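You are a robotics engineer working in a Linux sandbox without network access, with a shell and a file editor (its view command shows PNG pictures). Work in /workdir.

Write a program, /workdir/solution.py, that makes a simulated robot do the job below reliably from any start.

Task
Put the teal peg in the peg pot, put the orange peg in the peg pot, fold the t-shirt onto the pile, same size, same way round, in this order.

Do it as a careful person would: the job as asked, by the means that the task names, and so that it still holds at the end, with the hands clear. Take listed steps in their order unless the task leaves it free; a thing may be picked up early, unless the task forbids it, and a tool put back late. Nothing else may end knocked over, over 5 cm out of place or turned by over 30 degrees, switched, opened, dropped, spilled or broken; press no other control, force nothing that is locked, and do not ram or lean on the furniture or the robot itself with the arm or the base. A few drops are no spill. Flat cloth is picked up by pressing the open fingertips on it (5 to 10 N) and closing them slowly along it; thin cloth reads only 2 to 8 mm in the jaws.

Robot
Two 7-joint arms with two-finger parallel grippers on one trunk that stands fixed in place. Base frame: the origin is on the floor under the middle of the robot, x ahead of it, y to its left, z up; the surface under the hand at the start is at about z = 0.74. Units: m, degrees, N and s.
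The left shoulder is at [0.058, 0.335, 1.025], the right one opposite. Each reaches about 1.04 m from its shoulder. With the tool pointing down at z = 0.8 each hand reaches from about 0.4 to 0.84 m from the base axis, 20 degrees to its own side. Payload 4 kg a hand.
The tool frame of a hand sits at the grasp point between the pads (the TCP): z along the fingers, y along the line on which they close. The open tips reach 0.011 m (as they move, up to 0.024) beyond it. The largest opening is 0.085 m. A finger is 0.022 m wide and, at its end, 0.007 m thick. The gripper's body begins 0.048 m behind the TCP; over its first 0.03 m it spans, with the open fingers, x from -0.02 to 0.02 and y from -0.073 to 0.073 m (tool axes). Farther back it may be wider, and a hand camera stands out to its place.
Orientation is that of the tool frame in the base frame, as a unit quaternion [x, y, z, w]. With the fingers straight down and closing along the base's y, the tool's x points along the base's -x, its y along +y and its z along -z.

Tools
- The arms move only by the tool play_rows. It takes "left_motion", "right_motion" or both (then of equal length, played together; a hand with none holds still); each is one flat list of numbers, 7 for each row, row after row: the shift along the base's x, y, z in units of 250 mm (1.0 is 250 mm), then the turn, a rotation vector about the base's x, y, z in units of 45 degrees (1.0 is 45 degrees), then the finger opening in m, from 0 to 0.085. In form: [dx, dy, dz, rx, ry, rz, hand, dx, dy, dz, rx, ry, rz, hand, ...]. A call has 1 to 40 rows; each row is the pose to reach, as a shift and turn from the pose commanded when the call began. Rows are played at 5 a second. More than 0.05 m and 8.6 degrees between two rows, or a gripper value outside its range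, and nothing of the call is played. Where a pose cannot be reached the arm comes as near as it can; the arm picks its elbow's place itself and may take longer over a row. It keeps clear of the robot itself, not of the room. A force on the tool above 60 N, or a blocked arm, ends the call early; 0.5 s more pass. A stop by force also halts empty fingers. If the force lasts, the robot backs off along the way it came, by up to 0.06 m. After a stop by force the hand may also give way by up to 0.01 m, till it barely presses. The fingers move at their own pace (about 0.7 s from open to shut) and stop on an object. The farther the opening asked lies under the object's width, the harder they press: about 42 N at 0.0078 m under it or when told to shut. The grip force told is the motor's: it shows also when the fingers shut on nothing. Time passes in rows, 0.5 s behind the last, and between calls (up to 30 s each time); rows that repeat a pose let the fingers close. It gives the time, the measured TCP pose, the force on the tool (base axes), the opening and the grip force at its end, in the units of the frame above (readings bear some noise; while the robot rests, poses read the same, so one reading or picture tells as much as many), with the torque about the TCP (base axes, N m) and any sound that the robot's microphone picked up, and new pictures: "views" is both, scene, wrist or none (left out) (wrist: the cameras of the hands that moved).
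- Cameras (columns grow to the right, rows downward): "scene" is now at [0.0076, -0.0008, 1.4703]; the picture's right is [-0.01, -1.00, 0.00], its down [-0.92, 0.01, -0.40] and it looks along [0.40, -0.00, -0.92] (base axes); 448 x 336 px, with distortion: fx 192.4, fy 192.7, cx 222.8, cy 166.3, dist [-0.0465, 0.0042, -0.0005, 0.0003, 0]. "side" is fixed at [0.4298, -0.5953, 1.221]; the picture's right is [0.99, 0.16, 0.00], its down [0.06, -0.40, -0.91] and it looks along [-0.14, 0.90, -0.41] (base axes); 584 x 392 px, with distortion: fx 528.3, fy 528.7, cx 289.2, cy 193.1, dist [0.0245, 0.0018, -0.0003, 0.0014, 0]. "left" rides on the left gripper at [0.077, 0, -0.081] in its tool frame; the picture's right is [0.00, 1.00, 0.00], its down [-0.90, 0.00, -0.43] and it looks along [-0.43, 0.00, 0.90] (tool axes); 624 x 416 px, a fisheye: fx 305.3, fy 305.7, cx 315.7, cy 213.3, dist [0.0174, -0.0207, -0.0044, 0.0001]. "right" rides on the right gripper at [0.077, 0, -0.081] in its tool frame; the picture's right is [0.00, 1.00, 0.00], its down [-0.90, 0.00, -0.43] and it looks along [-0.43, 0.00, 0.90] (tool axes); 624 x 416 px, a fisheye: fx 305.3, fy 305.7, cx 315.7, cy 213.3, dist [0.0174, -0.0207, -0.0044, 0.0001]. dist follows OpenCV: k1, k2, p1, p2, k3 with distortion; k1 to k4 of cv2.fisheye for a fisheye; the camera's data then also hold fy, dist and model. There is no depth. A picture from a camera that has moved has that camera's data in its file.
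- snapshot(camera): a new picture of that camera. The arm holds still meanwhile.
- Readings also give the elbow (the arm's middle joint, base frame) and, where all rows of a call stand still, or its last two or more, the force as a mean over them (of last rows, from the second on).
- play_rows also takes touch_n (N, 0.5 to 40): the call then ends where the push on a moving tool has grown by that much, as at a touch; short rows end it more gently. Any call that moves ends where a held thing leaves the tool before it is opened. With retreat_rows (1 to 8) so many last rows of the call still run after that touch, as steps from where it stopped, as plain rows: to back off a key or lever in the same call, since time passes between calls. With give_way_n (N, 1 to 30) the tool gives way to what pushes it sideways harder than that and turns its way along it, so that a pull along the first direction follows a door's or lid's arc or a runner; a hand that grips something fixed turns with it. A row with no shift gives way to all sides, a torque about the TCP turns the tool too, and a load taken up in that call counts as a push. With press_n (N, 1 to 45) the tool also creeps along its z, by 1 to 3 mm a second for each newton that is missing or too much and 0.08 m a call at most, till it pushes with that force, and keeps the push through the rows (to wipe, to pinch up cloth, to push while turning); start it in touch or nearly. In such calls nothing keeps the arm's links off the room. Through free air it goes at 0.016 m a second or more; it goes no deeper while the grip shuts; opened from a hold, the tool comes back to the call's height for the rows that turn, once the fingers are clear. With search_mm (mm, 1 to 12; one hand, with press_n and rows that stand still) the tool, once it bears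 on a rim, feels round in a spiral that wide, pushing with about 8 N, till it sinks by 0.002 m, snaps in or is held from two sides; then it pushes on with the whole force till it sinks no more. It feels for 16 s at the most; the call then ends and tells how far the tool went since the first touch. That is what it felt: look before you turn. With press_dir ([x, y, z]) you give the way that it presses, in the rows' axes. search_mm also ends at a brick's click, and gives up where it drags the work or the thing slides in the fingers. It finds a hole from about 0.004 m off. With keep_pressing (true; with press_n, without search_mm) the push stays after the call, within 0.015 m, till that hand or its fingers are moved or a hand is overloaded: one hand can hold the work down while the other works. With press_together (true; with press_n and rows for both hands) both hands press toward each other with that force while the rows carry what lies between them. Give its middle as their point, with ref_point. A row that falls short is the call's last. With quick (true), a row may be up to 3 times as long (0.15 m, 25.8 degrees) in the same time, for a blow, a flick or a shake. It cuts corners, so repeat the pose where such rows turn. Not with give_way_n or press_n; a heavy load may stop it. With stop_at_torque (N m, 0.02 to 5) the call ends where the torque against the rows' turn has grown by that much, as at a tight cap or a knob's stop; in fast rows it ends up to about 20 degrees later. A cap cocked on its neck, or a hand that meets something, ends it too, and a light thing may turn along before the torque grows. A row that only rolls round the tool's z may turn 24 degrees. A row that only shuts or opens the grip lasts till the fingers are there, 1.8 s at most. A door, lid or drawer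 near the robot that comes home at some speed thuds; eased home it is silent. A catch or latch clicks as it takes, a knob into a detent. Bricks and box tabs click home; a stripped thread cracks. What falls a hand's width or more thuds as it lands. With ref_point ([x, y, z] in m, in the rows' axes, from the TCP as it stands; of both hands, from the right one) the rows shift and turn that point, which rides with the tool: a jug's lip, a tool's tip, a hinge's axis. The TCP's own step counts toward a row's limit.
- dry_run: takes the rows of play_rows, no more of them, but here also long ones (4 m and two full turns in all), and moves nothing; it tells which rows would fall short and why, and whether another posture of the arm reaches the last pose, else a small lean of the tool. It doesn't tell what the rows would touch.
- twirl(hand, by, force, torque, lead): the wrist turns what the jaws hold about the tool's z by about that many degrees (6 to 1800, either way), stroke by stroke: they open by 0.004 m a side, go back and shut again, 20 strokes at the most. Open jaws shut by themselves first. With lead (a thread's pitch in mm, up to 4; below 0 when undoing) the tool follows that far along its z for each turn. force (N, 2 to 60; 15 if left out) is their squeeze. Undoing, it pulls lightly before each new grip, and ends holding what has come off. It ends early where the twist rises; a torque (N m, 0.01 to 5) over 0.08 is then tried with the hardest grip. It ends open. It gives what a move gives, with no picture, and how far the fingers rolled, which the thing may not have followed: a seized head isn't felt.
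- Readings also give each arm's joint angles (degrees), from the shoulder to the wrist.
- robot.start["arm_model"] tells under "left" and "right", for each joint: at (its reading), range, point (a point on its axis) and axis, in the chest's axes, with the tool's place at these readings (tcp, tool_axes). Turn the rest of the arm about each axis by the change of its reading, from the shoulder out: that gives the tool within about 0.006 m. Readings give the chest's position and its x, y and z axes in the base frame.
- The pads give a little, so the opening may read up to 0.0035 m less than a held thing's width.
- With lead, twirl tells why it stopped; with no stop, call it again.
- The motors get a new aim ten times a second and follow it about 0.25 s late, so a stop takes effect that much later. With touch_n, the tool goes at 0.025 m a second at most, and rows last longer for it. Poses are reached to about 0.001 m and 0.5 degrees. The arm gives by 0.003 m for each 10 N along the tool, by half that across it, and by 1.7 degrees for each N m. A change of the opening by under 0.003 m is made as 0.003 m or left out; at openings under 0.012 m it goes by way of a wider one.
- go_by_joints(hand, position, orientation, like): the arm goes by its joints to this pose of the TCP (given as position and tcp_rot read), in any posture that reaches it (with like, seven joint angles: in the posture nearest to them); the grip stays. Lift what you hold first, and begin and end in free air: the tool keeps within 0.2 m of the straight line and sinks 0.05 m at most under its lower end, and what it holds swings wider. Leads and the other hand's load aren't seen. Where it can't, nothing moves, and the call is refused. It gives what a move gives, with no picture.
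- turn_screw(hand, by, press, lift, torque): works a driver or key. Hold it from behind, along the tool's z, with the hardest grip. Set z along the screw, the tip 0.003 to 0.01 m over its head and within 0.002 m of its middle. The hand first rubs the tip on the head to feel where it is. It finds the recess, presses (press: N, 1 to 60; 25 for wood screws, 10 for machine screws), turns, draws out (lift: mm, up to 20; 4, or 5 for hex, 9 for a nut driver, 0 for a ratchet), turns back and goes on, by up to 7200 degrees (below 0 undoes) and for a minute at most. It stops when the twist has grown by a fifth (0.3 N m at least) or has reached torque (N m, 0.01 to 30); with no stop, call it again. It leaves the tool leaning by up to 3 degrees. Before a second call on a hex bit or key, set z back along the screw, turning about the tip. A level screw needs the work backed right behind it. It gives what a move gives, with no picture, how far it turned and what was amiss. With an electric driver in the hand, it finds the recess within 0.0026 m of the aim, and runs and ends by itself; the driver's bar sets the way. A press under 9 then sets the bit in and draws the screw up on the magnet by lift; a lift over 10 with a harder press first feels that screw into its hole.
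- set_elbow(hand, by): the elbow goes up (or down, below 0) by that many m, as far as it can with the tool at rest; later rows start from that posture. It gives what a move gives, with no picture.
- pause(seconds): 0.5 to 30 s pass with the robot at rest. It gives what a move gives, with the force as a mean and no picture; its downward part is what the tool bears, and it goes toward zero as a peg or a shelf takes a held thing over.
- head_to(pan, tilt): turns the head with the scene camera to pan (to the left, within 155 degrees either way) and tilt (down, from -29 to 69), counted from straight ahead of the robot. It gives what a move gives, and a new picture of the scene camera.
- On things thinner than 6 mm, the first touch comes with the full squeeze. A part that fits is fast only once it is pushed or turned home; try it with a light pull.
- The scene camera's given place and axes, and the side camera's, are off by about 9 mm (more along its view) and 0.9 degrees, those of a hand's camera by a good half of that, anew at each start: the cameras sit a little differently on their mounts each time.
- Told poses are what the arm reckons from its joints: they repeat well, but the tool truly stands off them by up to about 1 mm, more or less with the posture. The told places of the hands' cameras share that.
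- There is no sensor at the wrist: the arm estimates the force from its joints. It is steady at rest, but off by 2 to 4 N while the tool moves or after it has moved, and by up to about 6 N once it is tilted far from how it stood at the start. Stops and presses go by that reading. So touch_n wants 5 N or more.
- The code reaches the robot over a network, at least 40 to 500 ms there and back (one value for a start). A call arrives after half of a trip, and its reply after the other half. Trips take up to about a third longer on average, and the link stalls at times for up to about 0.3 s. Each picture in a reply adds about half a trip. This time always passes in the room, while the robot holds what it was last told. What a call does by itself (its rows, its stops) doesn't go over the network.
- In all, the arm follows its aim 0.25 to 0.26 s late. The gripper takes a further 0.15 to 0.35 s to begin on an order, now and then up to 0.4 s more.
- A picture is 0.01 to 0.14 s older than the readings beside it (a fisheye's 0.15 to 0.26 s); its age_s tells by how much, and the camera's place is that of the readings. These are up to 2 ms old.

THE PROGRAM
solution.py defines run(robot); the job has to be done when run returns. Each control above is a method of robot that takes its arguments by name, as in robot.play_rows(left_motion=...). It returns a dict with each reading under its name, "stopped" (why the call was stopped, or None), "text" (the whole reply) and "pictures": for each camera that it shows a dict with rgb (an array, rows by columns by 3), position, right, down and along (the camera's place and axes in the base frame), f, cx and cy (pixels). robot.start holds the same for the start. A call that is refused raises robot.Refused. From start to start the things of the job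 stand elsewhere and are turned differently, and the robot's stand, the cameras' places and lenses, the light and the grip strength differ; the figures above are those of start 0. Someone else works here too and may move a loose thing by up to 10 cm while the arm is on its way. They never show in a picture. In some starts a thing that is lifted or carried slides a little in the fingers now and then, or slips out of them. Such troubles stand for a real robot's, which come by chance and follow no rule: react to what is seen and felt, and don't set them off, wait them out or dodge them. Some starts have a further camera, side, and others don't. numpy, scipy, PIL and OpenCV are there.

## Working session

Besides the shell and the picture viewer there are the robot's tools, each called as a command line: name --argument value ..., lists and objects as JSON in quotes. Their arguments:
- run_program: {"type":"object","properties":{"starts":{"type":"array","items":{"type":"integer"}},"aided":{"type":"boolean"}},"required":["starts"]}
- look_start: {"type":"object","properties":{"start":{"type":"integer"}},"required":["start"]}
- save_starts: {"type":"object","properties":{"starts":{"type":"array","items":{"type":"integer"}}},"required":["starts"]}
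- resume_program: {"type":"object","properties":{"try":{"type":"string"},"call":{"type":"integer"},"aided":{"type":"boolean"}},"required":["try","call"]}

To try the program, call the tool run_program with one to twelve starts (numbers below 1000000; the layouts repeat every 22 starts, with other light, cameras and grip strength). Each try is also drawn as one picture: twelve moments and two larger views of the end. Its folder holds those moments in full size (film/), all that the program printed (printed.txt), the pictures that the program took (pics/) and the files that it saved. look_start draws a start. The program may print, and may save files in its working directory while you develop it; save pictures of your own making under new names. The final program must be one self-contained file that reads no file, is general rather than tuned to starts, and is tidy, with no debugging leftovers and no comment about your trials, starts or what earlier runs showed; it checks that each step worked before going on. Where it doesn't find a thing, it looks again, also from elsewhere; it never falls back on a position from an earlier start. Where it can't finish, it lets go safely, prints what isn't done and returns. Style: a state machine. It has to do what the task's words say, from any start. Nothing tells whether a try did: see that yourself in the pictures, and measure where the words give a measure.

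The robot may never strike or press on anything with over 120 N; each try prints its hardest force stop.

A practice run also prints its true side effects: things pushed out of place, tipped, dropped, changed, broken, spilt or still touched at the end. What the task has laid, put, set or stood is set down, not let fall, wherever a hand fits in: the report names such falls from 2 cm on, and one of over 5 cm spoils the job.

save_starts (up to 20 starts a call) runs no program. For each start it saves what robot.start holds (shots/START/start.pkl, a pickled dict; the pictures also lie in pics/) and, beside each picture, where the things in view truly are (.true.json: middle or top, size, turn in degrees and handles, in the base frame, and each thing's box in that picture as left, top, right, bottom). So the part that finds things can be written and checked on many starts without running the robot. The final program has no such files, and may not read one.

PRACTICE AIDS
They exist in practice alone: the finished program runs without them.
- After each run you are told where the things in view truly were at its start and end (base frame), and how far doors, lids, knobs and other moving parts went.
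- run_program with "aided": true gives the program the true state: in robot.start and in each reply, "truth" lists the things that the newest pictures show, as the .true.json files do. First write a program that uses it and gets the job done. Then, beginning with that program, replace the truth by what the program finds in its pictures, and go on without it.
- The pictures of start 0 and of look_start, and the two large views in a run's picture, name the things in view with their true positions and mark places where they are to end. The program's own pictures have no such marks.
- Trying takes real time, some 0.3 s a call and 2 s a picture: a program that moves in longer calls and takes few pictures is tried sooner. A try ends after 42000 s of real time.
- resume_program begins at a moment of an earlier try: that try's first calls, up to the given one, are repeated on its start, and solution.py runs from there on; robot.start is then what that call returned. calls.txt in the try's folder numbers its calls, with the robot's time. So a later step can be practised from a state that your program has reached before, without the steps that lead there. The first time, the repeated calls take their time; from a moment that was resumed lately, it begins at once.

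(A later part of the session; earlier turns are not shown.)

```bash
cd /workdir; cat src/50_handling.py src/60_job.py
```

```text
# ---------------------------------------------------------------- handling

PEG_OPENING, PEG_TIPS = 0.036, TABLE + 0.008
PINCH_OPENING, PINCH_FORCE = 0.03, 8.0
HANDS_APART = 0.13


@dataclass(frozen=True, eq=False)
class Grip:
    """An open pose on cloth, and the way from there into the cloth."""
    pose: Pose
    inward: np.ndarray

    @property
    def taken(self):
        """The point of the cloth that will hang from the shut jaws."""
        return self.pose.tips[:2] + self.inward * self.pose.grip / 2

    def deeper(self):
        return replace(self, pose=self.pose.but(grip=self.pose.grip + 0.005).moved(at(self.inward * 0.005, 0)))


class Handling:
    """What the hands do to pegs and cloth."""

    def __init__(self, arms, scene):
        self.arms, self.scene = arms, scene

    def holds_peg(self, hand):
        return 0.008 < self.arms.width(hand) < 0.028

    def take_peg(self, hand, peg):
        """Grips a peg across, where the fingers have most room beside the pot, and lifts it."""
        arms = self.arms
        finger = np.meshgrid([-FINGER_WIDTH / 2, 0, FINGER_WIDTH / 2], np.array([-1, 1]) * (PEG_OPENING / 2 + 0.014))

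        def merit(shift):
            return min(self.scene.pot.distance(peg.frame.point(finger[0] + shift, finger[1])).min(), 0.008) - 0.1 * abs(shift)

        shift = max(np.linspace(-0.02, 0.02, 21), key=merit)
        point = at(peg.frame.point(shift, 0), PEG_TIPS)
        outward = arms.easy_yaw(hand, point) + 25 * SIDE[hand]
        grip = arms.standing(hand, point, arms.yaw_closing(hand, point, peg.frame.angle + 90, outward), PEG_OPENING)
        if arms.move(arms.raised(0.1, {hand: grip}), arms.raised(0.03, {hand: grip})):
            if arms.move({hand: grip}, step=0.01, touch_n=12) or arms.pose[hand].pos[2] < grip.pos[2] + 0.003:
                arms.move({hand: grip.but(grip=0.0)})
        if not (arms.pose[hand].grip == 0 and self.holds_peg(hand)):
            self.let_go({hand: PEG_OPENING})
            return None
        middle = grip.rot.inv().apply(at(peg.centre, PEG_MIDDLE) - grip.pos)
        arms.move(arms.raised(0.1, {hand: arms.pose[hand]}))
        return middle if self.holds_peg(hand) else None

    def set_peg(self, hand, middle, taken):
        """Sets the held peg, whose middle is given in the tool frame, down in the freer half of the pot."""
        arms, pot = self.arms, self.scene.pot
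        place = max((pot.frame.point(ahead, 0) for ahead in (0.02, -0.02)),
                    key=lambda place: min([np.linalg.norm(place - other) for other in taken], default=0))
        yaw = arms.yaw_closing(hand, place, pot.frame.angle, arms.easy_yaw(hand, place))
        floor = arms.reaching(hand, at(place, POT_FLOOR + 0.008), yaw, 0.0, arms.pose[hand].lean, middle)
        if not arms.move(arms.raised(0.09, {hand: floor}), arms.raised(0.05, {hand: floor})) or not self.holds_peg(hand):
            return False
        arms.move({hand: floor.moved(UP * -0.008)}, step=0.01, touch_n=8)
        if arms.pose[hand].pos[2] > floor.pos[2] + 0.025:
            arms.move(arms.raised(0.09, {hand: floor}))
            return False
        self.let_go({hand: arms.width(hand) + 0.009})
        return True

    def let_go(self, openings):
        opened = {hand: self.arms.pose[hand].but(grip=opening) for hand, opening in openings.items()}
        self.arms.move(opened)
        self.arms.move(self.arms.raised(0.1, opened))

    def holds_cloth(self, hand, least=0.0003):
        return self.arms.pose[hand].grip == 0 and self.arms.width(hand) > least

    def at_edge(self, hand, edge, like=None, lean=UPRIGHT, bite=None, opening=None):
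        """The grip that closes across an edge; `edge` is a frame on it that looks into the cloth."""
        bite, opening = bite or P["bite"], opening or P["opening"]
        point = edge.point(bite - opening / 2, 0)
        yaw = self.arms.yaw_closing(hand, point, edge.angle, like)
        return Grip(self.arms.standing(hand, at(point, self.scene.level(edge.origin) - 0.001), yaw, opening, lean), edge.ahead)

    def has_room(self, poses):
        """Whether the hands stay clear of each other, and their fingers of the pot."""
        tips = [pose.tips[:2] for pose in poses.values()]
        if len(tips) > 1 and np.linalg.norm(tips[0] - tips[1]) < HANDS_APART:
            return False
        fingers = [pose.tips + pose.rot.apply([x * FINGER_WIDTH / 2, y * (pose.grip / 2 + 0.02), -z * 0.045])
                   for pose in poses.values() for x in (-1, 1) for y in (-1, 0, 1) for z in (0, 1)]
        return self.scene.pot.distance(np.array(fingers)[:, :2]).min() > 0.002

    def pinch(self, grips, *approach, least=0.0012):
        """Presses the open fingertips on the cloth and shuts them; a hand that stays empty tries farther in.

        Gives the grips as they were made, or None, with the hands open and lifted.
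        """
        arms, grips = self.arms, dict(grips)
        poses = {hand: grip.pose for hand, grip in grips.items()}
        if not (self.has_room(poses) and arms.move(*approach or [arms.raised(0.11, poses)], arms.raised(0.03, poses))):
            return None
        idle = {hand: arms.push(hand) for hand in poses}
        for attempt in range(3):
            arms.move(arms.raised(0.006, poses), poses)
            pressing = {hand: pose.moved(UP * 0.0003 * max(arms.push(hand) - idle[hand] - PINCH_FORCE, -6))
                        for hand, pose in poses.items()}
            arms.move(pressing, {hand: pose.but(grip=0.0) for hand, pose in pressing.items()})
            log("    TRY", TAG[0], attempt, {hand: (self.arms.width(hand), round(arms.push(hand) - idle[hand])) for hand in poses})
            empty = [hand for hand in poses if not self.holds_cloth(hand, least)]
            if not empty:
                return grips
            grips.update({hand: grips[hand].deeper() for hand in empty})
            poses = {hand: grips[hand].pose for hand in empty}
            arms.move({hand: arms.pose[hand].moved(UP * 0.008) for hand in empty}, arms.raised(0.015, poses))
        self.let_go({hand: PINCH_OPENING for hand in grips})
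        return None

    def carry(self, *stations, step=0.045):
        """Takes pinched cloth through stations; tells whether it is still held at the last."""
        return self.arms.move(*stations, step=step) and all(self.holds_cloth(hand) for hand in stations[-1])

    def swing(self, ends, height):
        """Folds: takes pinched edges over in flat arcs, which leave the cloth slack, to these poses."""
        stations = []
        for phase in np.linspace(0, math.pi, 7)[1:-1]:
            station = {}
            for hand, end in ends.items():
                start = self.arms.pose[hand]
                pose = start.toward(end, (1 - math.cos(phase)) / 2)
                rise = height * np.linalg.norm(end.tips - start.tips) / 2 * math.sin(phase)
                station[hand] = self.arms.reaching(hand, pose.tips + UP * rise, pose.yaw, 0.0, pose.lean)
            stations.append(station)
        return self.carry(*stations, ends, step=0.04)

    def release(self, onward):
        """Opens, and sweeps the edges that stood up in the jaws flat along the given ways."""
        opened = {hand: self.arms.pose[hand].but(grip=P["let"]) for hand in onward}
        swept = {hand: self.arms.reaching(hand, pose.tips + at(onward[hand] * P["sweep"], 0), pose.yaw, pose.grip, pose.lean)
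                 for hand, pose in opened.items()}
        self.arms.move(opened, swept, self.arms.raised(0.05, swept))


# ---------------------------------------------------------------- the job

SHIRT_LENGTH, SHIRT_WIDTH, CUFF_SPAN = 0.435, 0.31, 0.445
# The room that the cloth and the hands need about a lane, as discs (ahead, to either side, radius).
ROOM_FACE_UP = [(0.03, 0.15, 0.05), (0.1, 0.16, 0.0), (0.17, 0.21, 0.03), (0.23, 0.21, 0.01), (0.28, 0.2, 0.0)]
ROOM_FACE_DOWN = [(0.0, 0.07, 0.0), (0.05, 0.15, 0.0), (0.12, 0.21, 0.04), (0.2, 0.17, 0.0), (0.27, 0.16, 0.0),
                  (0.34, 0.16, 0.0), (0.42, 0.16, 0.04)]
P = dict(bite=0.028, opening=0.03, let=0.03, sweep=0.03, hem_in=0.009, hem_stretch=0.004, relay=True, s=0.13, lay_drag=0.03, side_allow=0.0, side_arc=0.6, stretch=0.005,
         half="hem", half_allow=0.0, half_arc=0.7, half_lat=0.075, stack_lean=0, stack_allow=0.0, seq=False,
         cuff_roll=60, cross_lean=36, own_lean=20, drop=0.01, half_drop=0.016)


class Job:
    """The state machine. Each state returns the next one, and the last returns None."""

    ATTEMPTS = 4

    def __init__(self, robot):
        self.arms = Arms(robot)
        self.scene = Scene(robot, self.arms)
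        self.handling = Handling(self.arms, self.scene)
        self.to_do = ["the teal peg isn't in the pot", "the orange peg isn't in the pot",
                      "the t-shirt isn't folded on the pile"]
        self.shirt = None

    def run(self):
        state, visits = self.survey, Counter()
        while state:
            visits[state] += 1
            if visits[state] > self.ATTEMPTS:
                raise Stuck(f"the step {state.__name__} keeps failing")
            state = state()

    def survey(self):
        self.scene.overview()
        self.scene.look_at_pile()
        self.scene.look_at_pot()
        return self.put_teal_peg

    def put_teal_peg(self):
        return self.put_orange_peg if self.put_peg("teal", {}) else self.put_teal_peg

    def put_orange_peg(self):
        if not self.put_peg("orange", self.potted):
            return self.put_orange_peg
        self.scene.look_at_mat()
        return self.spread_by_cuffs

    def put_peg(self, colour, potted):
        scene, handling = self.scene, self.handling
        hand = self.arms.nearest(scene.pot.centre)
        peg = scene.peg(colour, hand)
        middle = handling.take_peg(hand, peg)
        if middle is None:
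            return False
        for _ in range(self.ATTEMPTS):
            if not handling.holds_peg(hand) or handling.set_peg(hand, middle, potted.values()):
                break
            scene.search("pot", POT_RIM, 0.26, scene.note_pot, hand, grip=0.0)
        self.potted = scene.pegs_in_pot()
        return colour in self.potted

    def held_out(self, frame, ahead, height, half_span):
        """Both hands side by side over a lane, their jaws closing along it."""
        def pose(hand):
            yaw = self.arms.pose[hand].yaw
            return self.arms.reaching(hand, at(frame.point(ahead, SIDE[hand] * half_span), TABLE + height),
                                      yaw + wrap(frame.angle + 90 - yaw, 180), 0.0)
        return both(pose)

    def spread_by_cuffs(self):
        """Lifts the heap by the cuffs, which stick out of it, and lays it with its hem toward the robot."""
        arms, scene, handling = self.arms, self.scene, self.handling
        grips = {}
        for hand, edge in farthest_corners(scene.heap(), scene.table.frame.left).items():
            point = edge.point(0.012, 0)
            yaw = arms.yaw_closing(hand, point, edge.angle + 90, scene.table.frame.angle + 200 + 90 * SIDE[hand])
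            grips[hand] = Grip(arms.standing(hand, at(point, scene.level(point) + 0.0005), yaw, 0.04), edge.ahead)
        if not handling.pinch(grips, arms.raised(0.2, both(lambda hand: grips[hand].pose))):
            return self.spread_by_cuffs
        lane, half = scene.lane(ROOM_FACE_UP), CUFF_SPAN / 2 - 0.011
        if not (handling.carry(self.held_out(lane, 0.05, 0.336, 0.17), self.held_out(lane, -0.02, 0.346, half))
                and handling.carry(self.held_out(lane, 0.27, 0.11, half), self.held_out(lane, 0.26, 0.012, half - 0.02), step=0.04)):
            return self.put_down
        handling.let_go(both(lambda hand: PINCH_OPENING))
        self.shirt = scene.spread(lane, 0.27)
        return self.turn_over

    def put_down(self):
        raise Stuck("lost the cloth")

    def turn_over(self):
        """Hangs the shirt from the corners of its hem and draws it out, face down and collar toward the robot."""
        arms, scene, handling, shirt = self.arms, self.scene, self.handling, self.shirt
        lane = scene.lane(ROOM_FACE_DOWN)
        corners = both(lambda hand: shirt.frame.point(*shirt.extreme([-1.5, SIDE[hand]], ahead=(0, 0.08))))
        shirt = Spread(shirt.outline, Frame((corners["left"] + corners["right"]) / 2, heading(corners["left"] - corners["right"]) - 90))

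        def grip(hand):
            side = SIDE[hand]
            end = shirt.end(-1, shirt.frame.local(corners[hand])[1] - side * 0.015)
            edge = Frame(shirt.frame.point(end, side * (shirt.side(side, end + 0.025) - P["hem_in"])), shirt.frame.angle)
            return handling.at_edge(hand, edge, shirt.frame.angle + 90)

        grips = handling.pinch(both(grip))
        if not grips:
            self.shirt = scene.spread(self.shirt.frame, self.shirt.length)
            return self.turn_over
        half = np.linalg.norm(grips["left"].taken - grips["right"].taken) / 2 + P["hem_stretch"]
        end = SHIRT_LENGTH - P["bite"] + 0.012
        lift = both(lambda hand: arms.reaching(hand, arms.pose[hand].tips + at(shirt.frame.ahead * 0.04, 0.2), arms.pose[hand].yaw, 0.0))
        if not (handling.carry(lift, self.held_out(lane, 0.04, 0.42, half), self.held_out(lane, -P["lay_drag"], end + 0.025, half))
                and handling.carry(self.held_out(lane, end - 0.22, 0.23, half), self.held_out(lane, end - 0.03, 0.03, half),
                                   self.held_out(lane, end, 0.008, half))):
            return self.put_down
        handling.release(both(lambda hand: lane.ahead))
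        self.shirt = scene.spread(lane, SHIRT_LENGTH).centred(0.52, 0.92)
        if not (self.shirt.length > 0.33 and self.shirt.width(0.52, 0.92) > 0.2):
            raise Stuck("not flat")
        return self.smooth_out if P["relay"] else self.fold_first_side

    def smooth_out(self):
        """Hangs the shirt from its shoulders and draws it out once more, still face down."""
        arms, scene, handling, shirt = self.arms, self.scene, self.handling, self.shirt
        lane, half = scene.lane(ROOM_FACE_DOWN), P["s"]
        middle = shirt.neck()

        def grip(hand):
            left = middle + SIDE[hand] * half
            edge = Frame(shirt.frame.point(shirt.end(-1, left), left), shirt.frame.angle - SIDE[hand] * 8)
            return handling.at_edge(hand, edge, shirt.frame.angle + 90)

        grips = handling.pinch(both(grip))
        if not grips:
            self.shirt = scene.spread(shirt.frame, shirt.length).centred(0.52, 0.92)
            return self.smooth_out
        half = np.linalg.norm(both(lambda hand: arms.pose[hand].tips)["left"] - arms.pose["right"].tips) / 2 + 0.001
        held = 0.04 + P["bite"]
        hang = SHIRT_LENGTH - held + 0.03
        if not (handling.carry(self.held_out(lane, 0.15, 0.22, half), self.held_out(lane, 0.36, hang, half), self.held_out(lane, 0.5, hang + 0.01, half))
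                and handling.carry(self.held_out(lane, held + 0.21, 0.22, half), self.held_out(lane, held + 0.02, 0.03, half),
                                   self.held_out(lane, held - 0.005, 0.008, half))):
            return self.put_down
        handling.release(both(lambda hand: -lane.ahead))
        self.shirt = scene.spread(lane, SHIRT_LENGTH).centred(0.52, 0.92)
        return self.fold_first_side

    def fold_first_side(self):
        if not self.fold_side("left", self.scene.pile.width / 2):
            return self.fold_first_side
        return self.fold_second_side

    def fold_second_side(self):
        if not self.fold_side("right", self.scene.pile.width / 2):
            return self.fold_second_side
        self.shirt = self.shirt.centred(0.15, 0.9)
        return self.fold_across

    def fold_side(self, own, line):
        """Folds one side in at that distance from the middle, by the hem's corner and the cuff."""
        arms, handling, shirt = self.arms, self.handling, self.shirt
        side, across, frame = SIDE[own], OTHER[own], shirt.frame
        corner = shirt.extreme([1, side])[0] - 0.025
        cuff = shirt.extreme([-0.2, side], ahead=(0.08, 0.14))[0] - 0.015
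        edges = {hand: Frame(frame.point(ahead, side * shirt.side(side, ahead)), frame.angle - side * turn)
                 for hand, ahead, turn in ((own, corner, 90), (across, cuff, 50))}
        reach_over = unit(arms.bearing(across, edges[across].origin)) * P["cross_lean"]
        grips = {own: handling.at_edge(own, edges[own], lean=frame.ahead * P["own_lean"]),
                 across: handling.at_edge(across, edges[across], lean=reach_over)}
        poses = both(lambda hand: grips[hand].pose)
        apart = {own: arms.raised(0.16, poses)[own],
                 across: arms.reaching(across, at(frame.point(cuff, -side * 0.1), TABLE + 0.08), poses[across].yaw, PINCH_OPENING, poses[across].lean / 2)}
        if P["seq"]:
            arms.make_way_for(across)
            upright = handling.at_edge(across, edges[across], poses[across].yaw)
            first = handling.pinch({across: upright})
            if first:
                arms.move({across: arms.reaching(across, arms.pose[across].tips + UP * 0.012, poses[across].yaw, 0.0, poses[across].lean)})
                grips = handling.pinch({own: grips[own]}, {own: arms.raised(0.2, poses)[own]})
                if not grips:
                    handling.let_go({across: PINCH_OPENING})
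            grips = first and grips and {**first, **grips}
        else:
            grips = handling.pinch(grips, apart, arms.raised(0.05, poses))
        held = False
        if grips:
            ends = {}
            for hand, grip in grips.items():
                ahead, left = frame.local(grip.taken)
                ahead += P["stretch"] * (1 if hand == own else -1)
                point = at(frame.point(ahead, side * (2 * line + P["side_allow"]) - left), TABLE + P["drop"])
                yaw = poses[hand].yaw - (0 if hand == own else side * P["cuff_roll"])
                ends[hand] = arms.reaching(hand, point, yaw, 0.0, poses[hand].lean * (1 if hand == own else 0.3))
            held = handling.swing(ends, P["side_arc"])
            handling.release(both(lambda hand: -side * frame.left))
        arms.move({**arms.rising([own], 0.92), across: apart[across]})
        self.shirt = self.scene.spread(frame, shirt.length)
        return held

    def fold_across(self):
        """Folds the strip over to the length of those on the pile."""
        arms, handling, shirt = self.arms, self.handling, self.shirt
        frame, length = shirt.frame, self.scene.pile.length
        if P["half"] == "collar":
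            way = 1
            spots = both(lambda hand: (shirt.end(-1, SIDE[hand] * P["half_lat"]), SIDE[hand] * P["half_lat"]))
            grips = both(lambda hand: handling.at_edge(hand, Frame(frame.point(*spots[hand]), frame.angle),
                                                       frame.angle + 180 + 90 * SIDE[hand], -SIDE[hand] * frame.left * 12))
        else:
            way = -1
            spots = both(lambda hand: shirt.extreme([1, SIDE[hand]]) - [0.002, SIDE[hand] * 0.006])
            grips = both(lambda hand: handling.at_edge(hand, Frame(frame.point(*spots[hand]), frame.angle + 180 + SIDE[hand] * 40),
                                                       frame.angle + 180 - 50 * SIDE[hand], unit(frame.angle - 50 * SIDE[hand]) * 20))
        grips = handling.pinch(grips)
        held = False
        if grips:
            ends = both(lambda hand: arms.reaching(
                hand, at(frame.point(2 * length - frame.local(grips[hand].taken)[0] - way * P["half_allow"], frame.local(grips[hand].pose.tips[:2])[1]), TABLE + P["half_drop"]),
                grips[hand].pose.yaw, 0.0, grips[hand].pose.lean if way > 0 else -SIDE[hand] * frame.left * 14))
            held = handling.swing(ends, P["half_arc"])
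            handling.release(both(lambda hand: way * frame.ahead))
        if not held:
            self.shirt = self.scene.spread(frame, shirt.length).centred(0.15, 0.9)
            return self.fold_across
        self.shirt = self.scene.spread(Frame(frame.point(length if way > 0 else 0, 0), frame.angle), length).centred(0.15, 0.8)
        return self.stack

    def stack(self):
        """Hangs the folded shirt from the middle of its fold and draws it onto the pile, collar first."""
        arms, scene, handling, shirt = self.arms, self.scene, self.handling, self.shirt
        hand = arms.nearest(scene.pile.centre)
        scene.look_at_pile()
        pile, frame = scene.pile, shirt.frame
        way = 1 if P["half"] == "collar" else -1
        edge = Frame(frame.point(shirt.end(-way, 0), 0), frame.angle + 90 - 90 * way)
        grips = handling.pinch({hand: handling.at_edge(hand, edge, frame.angle + 180 + 90 * SIDE[hand], bite=P["bite"] + 0.004, opening=P["opening"] + 0.01)})
        if not grips:
            self.shirt = scene.spread(frame, shirt.length)
            return self.stack
        pose = grips[hand].pose
        yaw = pose.yaw + pile.frame.angle - frame.angle

        def over_pile(ahead, height, lean=0):
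            point = at(pile.frame.point(ahead - pile.length / 2, 0), PILE_TOP + height)
            return {hand: arms.reaching(hand, point, yaw, 0.0, pile.frame.ahead * lean)}

        lift = [{hand: arms.reaching(hand, at(edge.point(ahead, 0), TABLE + height), pose.yaw, 0.0)}
                for ahead, height in ((0.04, 0.1), (0.14, 0.2), (0.18, 0.31))]
        end = edge.local(grips[hand].taken)[0] + P["stack_allow"]
        if not (handling.carry(*lift, over_pile(0.27, 0.25))
                and handling.carry(over_pile(end + 0.12, 0.115, P["stack_lean"] / 2), over_pile(end + 0.02, 0.025, P["stack_lean"]),
                                   over_pile(end, 0.008, P["stack_lean"]), step=0.035)):
            return self.put_down
        handling.release({hand: -pile.frame.ahead})
        return self.inspect

    def inspect(self):
        arms, scene = self.arms, self.scene
        hand = arms.nearest(scene.pile.centre)
        photos = scene.look({hand: scene.viewpoint(hand, at(scene.pile.centre, PILE_TOP), 0.38)})
        outline = find_shirt(photos, scene.pile.centre, PILE_TOP + 0.006)
        local = scene.pile.frame.local(outline.points)
        print("on pile", local.min(axis=0), local.max(axis=0), scene.pile.length, scene.pile.width, outline.area)
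        arms.rest(*HANDS)
        return None


def run(robot):
    job = Job(robot)
    try:
        job.run()
    except Stuck as reason:
        print("Stuck:", reason)
```

```bash
cd /workdir; cat dev/foot.py dev/var.py dev/build.sh; cat dev/fake2.py; cat dev/looks.py dev/pins.py
```

```text
# ---- development harness
import time, os, re, sys, pickle, traceback
T0 = time.time()
N = int(re.search(r"start(\d+)", os.getcwd()).group(1))
LOG = open('log.txt', 'w')
TAG = ['init']; CNT = [0]
def log(*a):
    print(*a, file=LOG, flush=True)
class Spy:
    def __init__(s, robot):
        s.r = robot; s.start = robot.start; s.Refused = robot.Refused
    def __getattr__(s, name):
        f = getattr(s.r, name)
        def g(**k):
            CNT[0] += 1
            try: r = f(**k)
            except s.Refused as e:
                log(CNT[0], TAG[0], name, 'REFUSED', e); raise
            n = max([len(k[m]) // 7 for m in ('left_motion', 'right_motion') if m in k], default=0)
            who = sys._getframe(1); chain = []
            while who and len(chain) < 6:
                chain.append(who.f_code.co_name); who = who.f_back
            chain = [c for c in chain if c not in ('play', 'move', 'g', 'run', '<lambda>', 'w')][:2]
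            if 'left_position' in r:
                log(f"{CNT[0]} [+{time.time()-T0:.0f}] {TAG[0]} {'<'.join(chain)} {name} n{n} t{r['time_s']} {r['stopped'] or ''}",
                    *[f"| {h[0]} {np.round(r[h+'_position'],3).tolist()} F{r[h+'_wrist_force']} w{r[h+'_gripper_width']} j{np.round(r[h+'_joint angles']).astype(int).tolist()}" for h in HANDS if name != 'play_rows' or h + '_motion' in k])
            for l in r['text'].split('\n'):
                if not re.match(r'(time_s|left_|right_|left joints|right joints|chest|head pan)', l): log('     !', l[:300])
            if r.get('pictures'):
                for t in r.get('truth') or []:
                    if 'yellow' in t['name'] and 'own_corners' in t: log('      TRUE own', t['own_corners'], 'neck', t['neck'], 'open', t['lies_open'], 'top', t['top_z'], 'corners', t['corners']); break
                pickle.dump(r, open(f'r{CNT[0]:03d}_{TAG[0]}.pkl', 'wb'))
            return r
        return g
def _wrap_state(name):
    f = getattr(Job, name)
    def w(self):
        TAG[0] = name; log('==', name); return f(self)
    w.__name__ = name; setattr(Job, name, w)
for _n, _v in list(vars(Job).items()):
    if callable(_v) and hasattr(_v, '__code__') and _v.__code__.co_argcount == 1 and _n != 'run': _wrap_state(_n)
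_carry = Handling.carry
def carry(self, *a, **k):
    ok = _carry(self, *a, **k)
    if SNAP and 'side' in self.arms.robot.start['pictures']: self.arms.robot.snapshot(camera='side')
    return ok
Handling.carry = carry
_pinch = Handling.pinch
def pinch(self, poses, *a, **k):
    c = CNT[0] + 1; ok = _pinch(self, poses, *a, **k)
    log('    PINCH', dict(tag=TAG[0], call=c, hands={h: (p.tips.round(4).tolist(), round(float(p.yaw), 1), float(p.grip), float(self.arms.width(h)) * bool(ok)) for h, p in ((h, g.pose) for h, g in (ok or poses).items())}))
    return ok
Handling.pinch = pinch
def _spy_result(cls, name):
    f = getattr(cls, name)
    def w(self, *a, **k):
        v = f(self, *a, **k)
        d = lambda fr: dict(origin=np.round(fr.origin, 4).tolist(), angle=round(float(fr.angle), 1))
        if isinstance(v, Frame): log('   ', name, d(v))
        elif isinstance(v, Box): log('   ', name, a[0], d(v.frame), round(v.length, 3), round(v.width, 3))
        elif isinstance(v, Spread): log('   ', name, d(v.frame), 'len', round(v.length, 3), 'area', round(v.outline.area, 4))
        pickle.dump({h: self.offset[h] for h in HANDS}, open('offsets.pkl', 'wb'))
        return v
    setattr(cls, name, w)
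for _n in ('lane', 'search', 'spread'): _spy_result(Scene, _n)
_run = run
def run(robot):
    P.update(VAR.get(N, {})); log(P)
    pickle.dump(robot.start, open('r000_start.pkl', 'wb'))
    try: _run(Spy(robot))
    except Exception:
        log(traceback.format_exc()); print(traceback.format_exc()[-300:])
SNAP = True
VAR = {66: dict(), 67: dict(half='collar'), 68: dict(stack_lean=30), 69: dict(lay_drag=0.06, side_arc=0.8), 70: dict(turn='sh'),
       71: dict(hem_stretch=0.004, stack_bite=0.025, stack_open=0.05), 72: dict(half='collar', stack_lean=30), 73: dict(sweep=0.0),
       74: dict(turn='sh', s=0.135, half='collar'), 75: dict(side_arc=0.45, half_arc=0.55), 76: dict(drop=0.006, half_drop=0.012, stack_lean=45),
       77: dict(stack_bite=0.025, stack_open=0.04, stack_lean=20)}
cd /workdir; cat src/*.py dev/foot.py dev/var.py > solution.py
# offline stand-in: kinematics + flat rendering + scripted cloth
import sys,pickle,json,os,copy,io,contextlib,traceback
sys.path.insert(0,'/workdir/dev')
import numpy as np,cv2
from scipy.spatial.transform import Rotation as Rot
from kin import Kin
from base import heap_frame
H=('left','right')
def u(a): return np.array([np.cos(np.radians(a)),np.sin(np.radians(a))])
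def place(o,a,P): P=np.asarray(P,float); return np.asarray(o)[:2]+P[:,:1]*u(a)+P[:,1:]*u(a+90)
def rect(o,a,l,w): return place(o,a,[(l/2,w/2),(-l/2,w/2),(-l/2,-w/2),(l/2,-w/2)])
def sym(h): return h+[(a,-l) for a,l in h[::-1]]
HEAP=[(0.008,0.117),(-0.04,0.115),(-0.09,0.095),(-0.09,0.07),(-0.11,0.02),(-0.09,-0.04),(-0.05,-0.08),(0,-0.105),(0.033,-0.111),(0.1,-0.04),(0.11,0.02),(0.09,0.05),(0.015,0.06)]
LAY1=sym([(-0.2,0.155),(0,0.155),(-0.005,0.215),(0.02,0.21),(0.075,0.135),(0.11,0.045)])
FLAT=sym([(0,0.045),(0.012,0.06),(0.042,0.135),(0.13,0.222),(0.195,0.17),(0.185,0.155),(0.435,0.155)])
def segd(a,b,c,d):
    t=np.linspace(0,1,9)[:,None];P=a+(b-a)*t;v=d-c;s=np.clip((P-c)@v/max(v@v,1e-12),0,1)[:,None]
    return np.linalg.norm(P-c-s*v,axis=1).min()
PILES=pickle.load(open('/workdir/tmp/world.pkl','rb'))
class Fake:
    class Refused(Exception): pass
    def __init__(s,n):
        s.start=pickle.load(open(f'/workdir/shots/{n}/start.pkl','rb')); s.W=copy.deepcopy(PILES[n%22])
        s.K={h:Kin(s.start,h) for h in H}; s.q={h:s.K[h].q0.copy() for h in H}
        s.cmd={h:(np.array(s.start[h+'_position']),Rot.from_quat(s.start[h+'_tcp_rot'])) for h in H}
        s.g={h:0.085 for h in H}; s.held={h:None for h in H}; s.t=0; s.stage=0; s.awake=0; s.calls=0; s.npics=0
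        s.cloth=place(*s.W['heap'],HEAP); s.cz=0.744; s.rays={}; s.tag=''; s.stat={}; s.info={}; s.head=s.start['head pan, tilt']
    def worst(s,k,v):
        d=s.stat.setdefault(s.tag,{}); 
        if v<d.get(k,9e9): d[k]=v; s.info[s.tag,k]=f"(c{s.calls} "+' '.join(f'{np.round(s.cmd[h][0],2)}' if k!='lim' else f'{np.degrees(s.q[h]).round().astype(int)}' for h in H)+')'
    def caps(s,h):
        p,R,_,P=s.K[h].fk(s.q[h]); z=R[:,2]; w=s.g[h]/2+0.025
        return [(P[1],P[3],.046),(P[3],P[5],.046),(P[5],p-.12*z,.046),(p-.12*z,p-.07*z,.038),(p-.05*z+R[:,1]*(w-.01),p-.05*z-R[:,1]*(w-.01),.02),(p-.04*z,p+.012*z,.012),(p+R@[.077,0,-.09],p+R@[.04,0,-.1],.02)]
    def check(s):
        C={h:s.caps(h) for h in H}
        s.worst('arms',min(segd(a,b,c,d)-r-r2 for a,b,r in C['left'] for c,d,r2 in C['right']))
        for h in H:
            s.worst('lim',np.degrees(np.minimum(s.q[h]-s.K[h].lim[:,0],s.K[h].lim[:,1]-s.q[h])[[0,1,2,4,5,6]].min()))
            s.worst('-j3',-abs(np.degrees(s.q[h][2])))
            for i,(a,b,r) in enumerate(C[h][2:]):
                P=np.linspace(a,b,5)
                if i!=3: s.worst('table',P[:,2].min()-r-0.74)
                for k,(l,w,top) in (('pot',(.12,.1,.786)),('pile',(.26,.21,.791))):
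                    if i==3 and (k=='pot' and 'peg' in s.tag or k=='pile' and s.tag=='stack'): continue
                    o,an=s.W[k]; L=np.abs((P[:,:2]-o)@np.array([u(an),u(an+90)]).T)-[l/2,w/2]
                    s.worst(k,np.linalg.norm(np.maximum(np.c_[L,P[:,2]-top],0),axis=1).min()-r)
    def tips(s,h): return s.cmd[h][0]+s.cmd[h][1].apply([0,0,.024])
    def reply(s,cams,text=''):
        r={'stopped':None,'text':text,'time_s':round(s.t,1),'pictures':{}}; s.calls+=1
        for h in H:
            r[h+'_position']=s.cmd[h][0].tolist(); r[h+'_tcp_rot']=s.cmd[h][1].as_quat().tolist(); r[h+'_wrist_force']=[0,0,0];r[h+'_grasp_force']=0
            r[h+'_gripper_width']=s.g[h] if s.g[h]>0 or not s.held[h] else (0.003 if s.held[h][0]=='cloth' else 0.0187); r[h+'_joint angles']=np.degrees(s.q[h]).round(1).tolist()
        if os.environ.get('V'): sys.stderr.write(f"{s.tag[:14]:14s} "+' | '.join(f"{np.round(s.cmd[h][0],2)} {np.degrees(s.q[h]).round().astype(int)}" for h in H)+'\n')
        for c in cams: r['pictures'][c]=s.render(c); s.npics+=1
        return r
    def render(s,c):
        p=dict(s.start['pictures'][c])
        if c=='scene':
            A=Rot.from_euler('ZY',[s.head[0],s.head[1]],degrees=True).as_matrix(); p['right'],p['down'],p['along']=-A[:,1],-A[:,2],A[:,0]
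        else:
            pos,R=s.cmd[c]; p['position']=pos+R.apply([.077,0,-.081]); p['right'],p['down'],p['along']=R.apply([[0,1,0],[-.9028,0,-.4301],[-.4301,0,.9028]])
        hh,ww=p['rgb'].shape[:2]
        if c not in s.rays:
            Km=np.array([[p['f'],0,p['cx']],[0,p['fy'],p['cy']],[0,0,1.]]);px=np.dstack(np.meshgrid(np.arange(ww),np.arange(hh))).reshape(-1,1,2).astype(float)
            f=(cv2.fisheye.undistortPoints if p['model']=='fisheye' else cv2.undistortPoints)(px,Km,np.array(p['dist'],float))[:,0]; s.rays[c]=np.c_[np.clip(f,-10,10),np.ones(len(f))].astype(np.float32)
        d=s.rays[c]@np.array([p['right'],p['down'],p['along']],np.float32); d=d[:,:2]/np.minimum(d[:,2:],-0.05)
        im=np.full((hh,ww,3),115,np.uint8)
        def paint(poly,z,col):
            lo=poly.min(0)-.01;res=max(0.0007,np.ptp(poly,axis=0).max()/700);M=np.zeros(tuple((np.ptp(poly,axis=0)[::-1]/res+.02/res).astype(int)+2),np.uint8);cv2.fillPoly(M,[np.round((poly-lo)/res).astype(np.int32)],1)
            g=((np.array(p['position'][:2])-lo+d*(z-p['position'][2]))/res).astype(np.float32).reshape(hh,ww,2)
            im[cv2.remap(M,g[...,0],g[...,1],cv2.INTER_NEAREST)>0]=col
        W=s.W
        paint(rect(*W['table'],.8,1.2),.74,(184,160,123)); paint(rect(*W['mat'],.14,.24),.746,(110,125,140))
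        paint(rect(*W['pile'],.218,.178),.782,(70,110,190)); paint(rect(W['pile'][0]-.07*u(W['pile'][1]),0,.03,.03),.791,(200,50,60))
        paint(rect(*W['pot'],.12,.1),.786,(170,25,35))
        for k,col in (('teal',(30,150,160)),('orange',(235,120,50))):
            if not any(v and v[0]==k for v in s.held.values()): paint(rect(*W[k],.076,.02),.753,col)
        paint(s.cloth,s.cz,(215,190,55)); p['rgb']=im; return p
    def released(s,T):
        s.stage+=1
        if len(T)==2: m=(T['left']+T['right'])[:2]/2; d=T['left']-T['right']; a=np.degrees(np.arctan2(d[1],d[0]))-90
        t=s.tag
        if t=='spread_by_cuffs': s.cloth=place(m,a,LAY1); return
        if t in('turn_over','smooth_out'): s.o=m-u(a)*(0.41 if t=='turn_over' else 0.065); s.a=a; s.loc=np.array(FLAT)
        if t=='fold_first_side': s.loc[:,1]=np.minimum(s.loc[:,1],.095)
        if t=='fold_second_side': s.loc[:,1]=np.maximum(s.loc[:,1],-.095)
        if t=='fold_across':
            if (m-s.o)@u(s.a)>.229: s.loc[:,0]=np.where(s.loc[:,0]>.229,.229,.458-s.loc[:,0])
            else: s.loc[:,0]=np.minimum(s.loc[:,0],.229)
        if t=='stack': s.cloth=rect(list(T.values())[0][:2]+u(s.W['pile'][1])*.085,s.W['pile'][1],.229,.19); s.cz=.797
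        else: s.cloth=place(s.o,s.a,s.loc)
    def play_rows(s,views=None,**k):
        M={h:np.array(k[h+'_motion']).reshape(-1,7) for h in H if h+'_motion' in k}; n=len(list(M.values())[0]); assert 1<=n<=40 and all(len(m)==n for m in M.values())
        O=dict(s.cmd); text=''; stop=None
        for i in range(n):
            rel={}
            for h,m in M.items():
                p=O[h][0]+m[i,:3]*.25; R=Rot.from_rotvec(m[i,3:6]*45,degrees=True)*O[h][1]
                d=np.linalg.norm(p-s.cmd[h][0]);a=np.degrees((R*s.cmd[h][1].inv()).magnitude()); assert d<=.05 and a<=8.6,(d,a)
                s.q[h],e,er=s.K[h].step(s.q[h],p,R.as_matrix()); s.cmd[h]=(p,R)
                s.worst('-err',-e)
                if m[i,6]==0 and s.g[h]>0:
                    t=s.tips(h)
                    for c in ('teal','orange'):
                        if np.linalg.norm(t[:2]-s.W[c][0])<.03: s.held[h]=(c,R.inv().apply(np.r_[s.W[c][0],.753]-p),R.inv().apply(np.r_[u(s.W[c][1]),0]))
                    if not s.held[h] and t[2]<.8 and cv2.pointPolygonTest(s.cloth.astype(np.float32),tuple(t[:2]),True)>-.013: s.held[h]=('cloth',)
                    s.t+=.7
                if m[i,6]>0 and s.held[h]:
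                    if s.held[h][0]=='cloth': rel[h]=s.tips(h)
                    else: v=R.apply(s.held[h][2]); s.W[s.held[h][0]]=((p+R.apply(s.held[h][1]))[:2],np.degrees(np.arctan2(v[1],v[0])))
                    s.held[h]=None
                s.g[h]=m[i,6]
            if rel: s.released(rel); s.awake+=1.5
            s.check(); s.t+=.2
            if any(v and v[0]=='cloth' for v in s.held.values()): s.awake+=.2
        s.t+=.75
        if any(v and v[0]=='cloth' for v in s.held.values()): s.awake+=1.1
        return s.reply({'wrist':list(M),'both':list(M)+['scene'],'scene':['scene'],None:[]}[views],text)
    def go_by_joints(s,hand,position,orientation,like):
        R=Rot.from_quat(orientation); s.q[hand]=s.K[hand].step(np.radians(like),np.array(position),R.as_matrix(),iters=30)[0]; s.cmd[hand]=(np.array(position),R); s.t+=4; s.worst('unwind',1)
        return s.reply([])
    def head_to(s,pan,tilt): s.head=(pan,tilt); s.t+=1.5; return s.reply(['scene'])
    def pause(s,seconds): s.t+=seconds; return s.reply([])
def one(n,patch):
    G={'__name__':'sol'}; import glob,types
    m=types.ModuleType('sol'); sys.modules['sol']=m; G=m.__dict__
    for f in sorted(glob.glob('/workdir/src/*.py')): exec(compile(open(f).read(),f,'exec'),G)
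    G['mount_offset']=lambda *a:(np.zeros(3),0.5)
    G['log']=lambda *a:None; G['TAG']=['']
    if patch: G['P'].update(patch)
    R=Fake(n); J=G['Job']
    for name in [k for k,v in vars(J).items() if callable(v) and v.__code__.co_argcount==1 and k not in('run','__init__')]:
        def w(f,name=name):
            def g(self): R.tag=name; return f(self)
            g.__name__=name; return g
        setattr(J,name,w(getattr(J,name)))
    o=io.StringIO()
    with contextlib.redirect_stdout(o):
        try: G['run'](R)
        except Exception: print(traceback.format_exc()[-700:])
    LIM={'arms':.04,'lim':12,'-j3':-80,'table':.004,'pot':.006,'pile':.006,'-err':-.003,'unwind':2}
    bad=[f"{t}:{k}={v:.3g}{R.info[t,k] if k!='unwind' else ''}" for t,d in R.stat.items() for k,v in d.items() if v<LIM[k] and k!='unwind' and not(t=='survey' and k in('unwind','-j3'))]
    return f"{n} stage {R.stage} t {R.t:.0f} awake {R.awake:.0f} calls {R.calls} pics {R.npics} {' '.join(bad)} | {o.getvalue().strip()[-600:] if 'on pile' not in o.getvalue() else 'ok'}"
if __name__=='__main__':
    from multiprocessing import Pool
    patch=eval(sys.argv[2]) if len(sys.argv)>2 else {}
    with Pool(2) as p:
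        for l in p.starmap(one,[(n,patch) for n in eval(sys.argv[1])]): print(l)
# fused top-down views of every two-handed look of a batch:  looks.py BATCH [starts] [tags] [res]
import sys; sys.path.insert(0,'/workdir/dev')
from lib import *
import os
def photos(run,r):
    off=pickle.load(open(f'{run}/offsets.pkl','rb')); out=[]
    for h in HANDS:
        if h in r['pictures']:
            p=P_(r,h); out.append(Photo(r['pictures'][h],off[h],p.pos+p.rot.apply([0.011,0,tip_reach(min(.085,r[h+'_gripper_width']))])))
    return out
def fuse(phs,c,half=0.27,res=0.002,z=0.744):
    xs=np.arange(c[0]+half,c[0]-half,-res);ys=np.arange(c[1]+half,c[1]-half,-res); X,Y=np.meshgrid(xs,ys,indexing='ij'); P3=np.dstack([X,Y,np.full_like(X,z)])
    im=np.zeros(X.shape+(3,),np.uint8); best=np.full(X.shape,9.)
    for ph in phs:
        uv=ph.project(P3).astype(np.float32); I=cv2.remap(np.ascontiguousarray(ph.data['rgb'][...,::-1]),uv[...,0],uv[...,1],cv2.INTER_CUBIC)
        d=np.hypot(X-ph.position[0],Y-ph.position[1])+3*~ph.sample(ph.clear,P3); k=d<best; im[k]=I[k]; best[k]=d[k]
    px=lambda q:np.round(np.stack([c[1]+half-np.asarray(q)[...,1],c[0]+half-np.asarray(q)[...,0]],-1)/res).astype(np.int32)
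    for x in np.arange(0,1.3,.05):
        for y in np.arange(-1,1,.05): cv2.circle(im,tuple(px([x,y])),0,(255,0,0),-1)
    return im,px
if __name__=='__main__':
    b=sys.argv[1]; starts=eval(sys.argv[2]); tags=sys.argv[3].split(','); res=float(sys.argv[4]); cols=int(sys.argv[5]); mx=int(sys.argv[6]) if len(sys.argv)>6 else 1
    half=float(os.environ.get('HALF',.27)); ims=[];lab=[]
    for n in starts:
        run=glob.glob(f'/workdir/runs/{b}_start{n}*')[0]
        for tag in tags:
            k=0
            for f in sorted(glob.glob(f'{run}/r*_{tag}*.pkl')):
                r=pickle.load(open(f,'rb'))
                if not('left' in r['pictures'] and 'right' in r['pictures'] or tag=='inspect' and 'right' in r['pictures']): continue
                phs=photos(run,r); s=truth(r,'yellow'); c=np.array(s['centre'][:2]) if s else np.mean([p.position[:2] for p in phs],0)
                im,px=fuse(phs,c,half,res,0.8 if tag=='inspect' else .744); o=find_shirt(phs,c,0.8 if tag=='inspect' else CLOTH)
                if o is not None and os.environ.get('OUT'): cv2.polylines(im,[px(o.points)],True,(255,0,0),1)
                if s:
                    for q in s['own_corners']+[s['neck']]: cv2.circle(im,tuple(px(q[:2])),2,(0,0,255),-1)
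                ims.append(im);lab.append(f"{n} {os.path.basename(f)[1:-4][:14]}"); k+=1
                if k>=mx: break
            for _ in range(mx-k): ims.append(np.zeros((10,10,3),np.uint8));lab.append('')
    cv2.imwrite('/workdir/tmp/a.png',mont(ims,cols,lab))
# finger footprints of each pinch over the look before it:  pins.py BATCH [starts] tagregex res cols [half] [max]
import sys; sys.path.insert(0,'/workdir/dev')
from looks import *
import re
from kin import *
def pinches(run):
    out=[];L=open(run+'/log.txt').read().split('\n')
    for i,l in enumerate(L):
        if l.startswith('    PINCH'): out.append(eval(l[9:]))
    return out
if __name__=='__main__':
    b=sys.argv[1]; starts=eval(sys.argv[2]); res=float(sys.argv[4]); cols=int(sys.argv[5]); half=float(sys.argv[6]); mx=int(sys.argv[7]); ims=[];lab=[]
    for n in starts:
        run=glob.glob(f'/workdir/runs/{b}_start{n}')[0]; k=0
        for p in pinches(run):
            if not re.search(sys.argv[3],p['tag']): continue
            fs=[f for f in sorted(glob.glob(run+'/r*.pkl')) if int(os.path.basename(f)[1:4])<p['call']]
            for f in fs[::-1]:
                r=pickle.load(open(f,'rb'))
                if 'left' in r['pictures'] or 'right' in r['pictures']: break
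            s=truth(r,'yellow'); im,px=fuse(photos(run,r),np.array(s['centre'][:2]),half,res)
            for h,(tip,yaw,op,w) in p['hands'].items():
                g=Frame(np.array(tip[:2]),yaw+90)
                for s_ in (1,-1): cv2.polylines(im,[px(g.point((op/2+np.array([0,.007,.007,0]))*s_,np.array([.011,.011,-.011,-.011])))],True,(255,0,0) if w>0.0008 else (0,0,255),1)
            ims.append(im); lab.append(f"{n} {p['tag'][:11]} "+' '.join(f'{v[3]*1000:.1f}' for v in p['hands'].values())); k+=1
            if k>=mx: break
    cv2.imwrite('/workdir/tmp/a.png',mont(ims,cols,lab))
```

```bash
cd /workdir; cat > dev/var.py <<'E'
SNAP = True
_S = dict(A=(0.022, 0.03), B=(0.028, 0.03), C=(0.037, 0.03), D=(0.027, 0.02), E=(0.022, 0.04), F=(0.03, 0.045))
def _v(s, **k): return dict(bite=_S[s][0], opening=_S[s][1], **k)
VAR = {78: _v('A'), 79: _v('B', seq=True), 81: _v('C'), 82: _v('D', relay=False, seq=True), 83: _v('E', seq=True, half='collar'),
       84: _v('F', relay=False, stack_lean=30), 85: _v('A', relay=False, seq=True, stack_lean=30), 86: _v('B', relay=False, half='collar'),
       88: _v('C', relay=False, seq=True, stack_lean=30), 89: _v('D'), 90: _v('E', relay=False), 91: _v('F', seq=True)}
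E
sh dev/build.sh; python3 -c "import ast;ast.parse(open('solution.py').read())"; timeout 500 python3 dev/fake2.py "[12,13,15,16]" "dict(seq=True)" | cut -c1-400
```

```text
12 stage 7 t 250 awake 84 calls 92 pics 23  | ok
13 stage 7 t 241 awake 83 calls 92 pics 23  | ok
15 stage 7 t 246 awake 82 calls 94 pics 23  | ok
16 stage 7 t 243 awake 82 calls 93 pics 23  | ok
```

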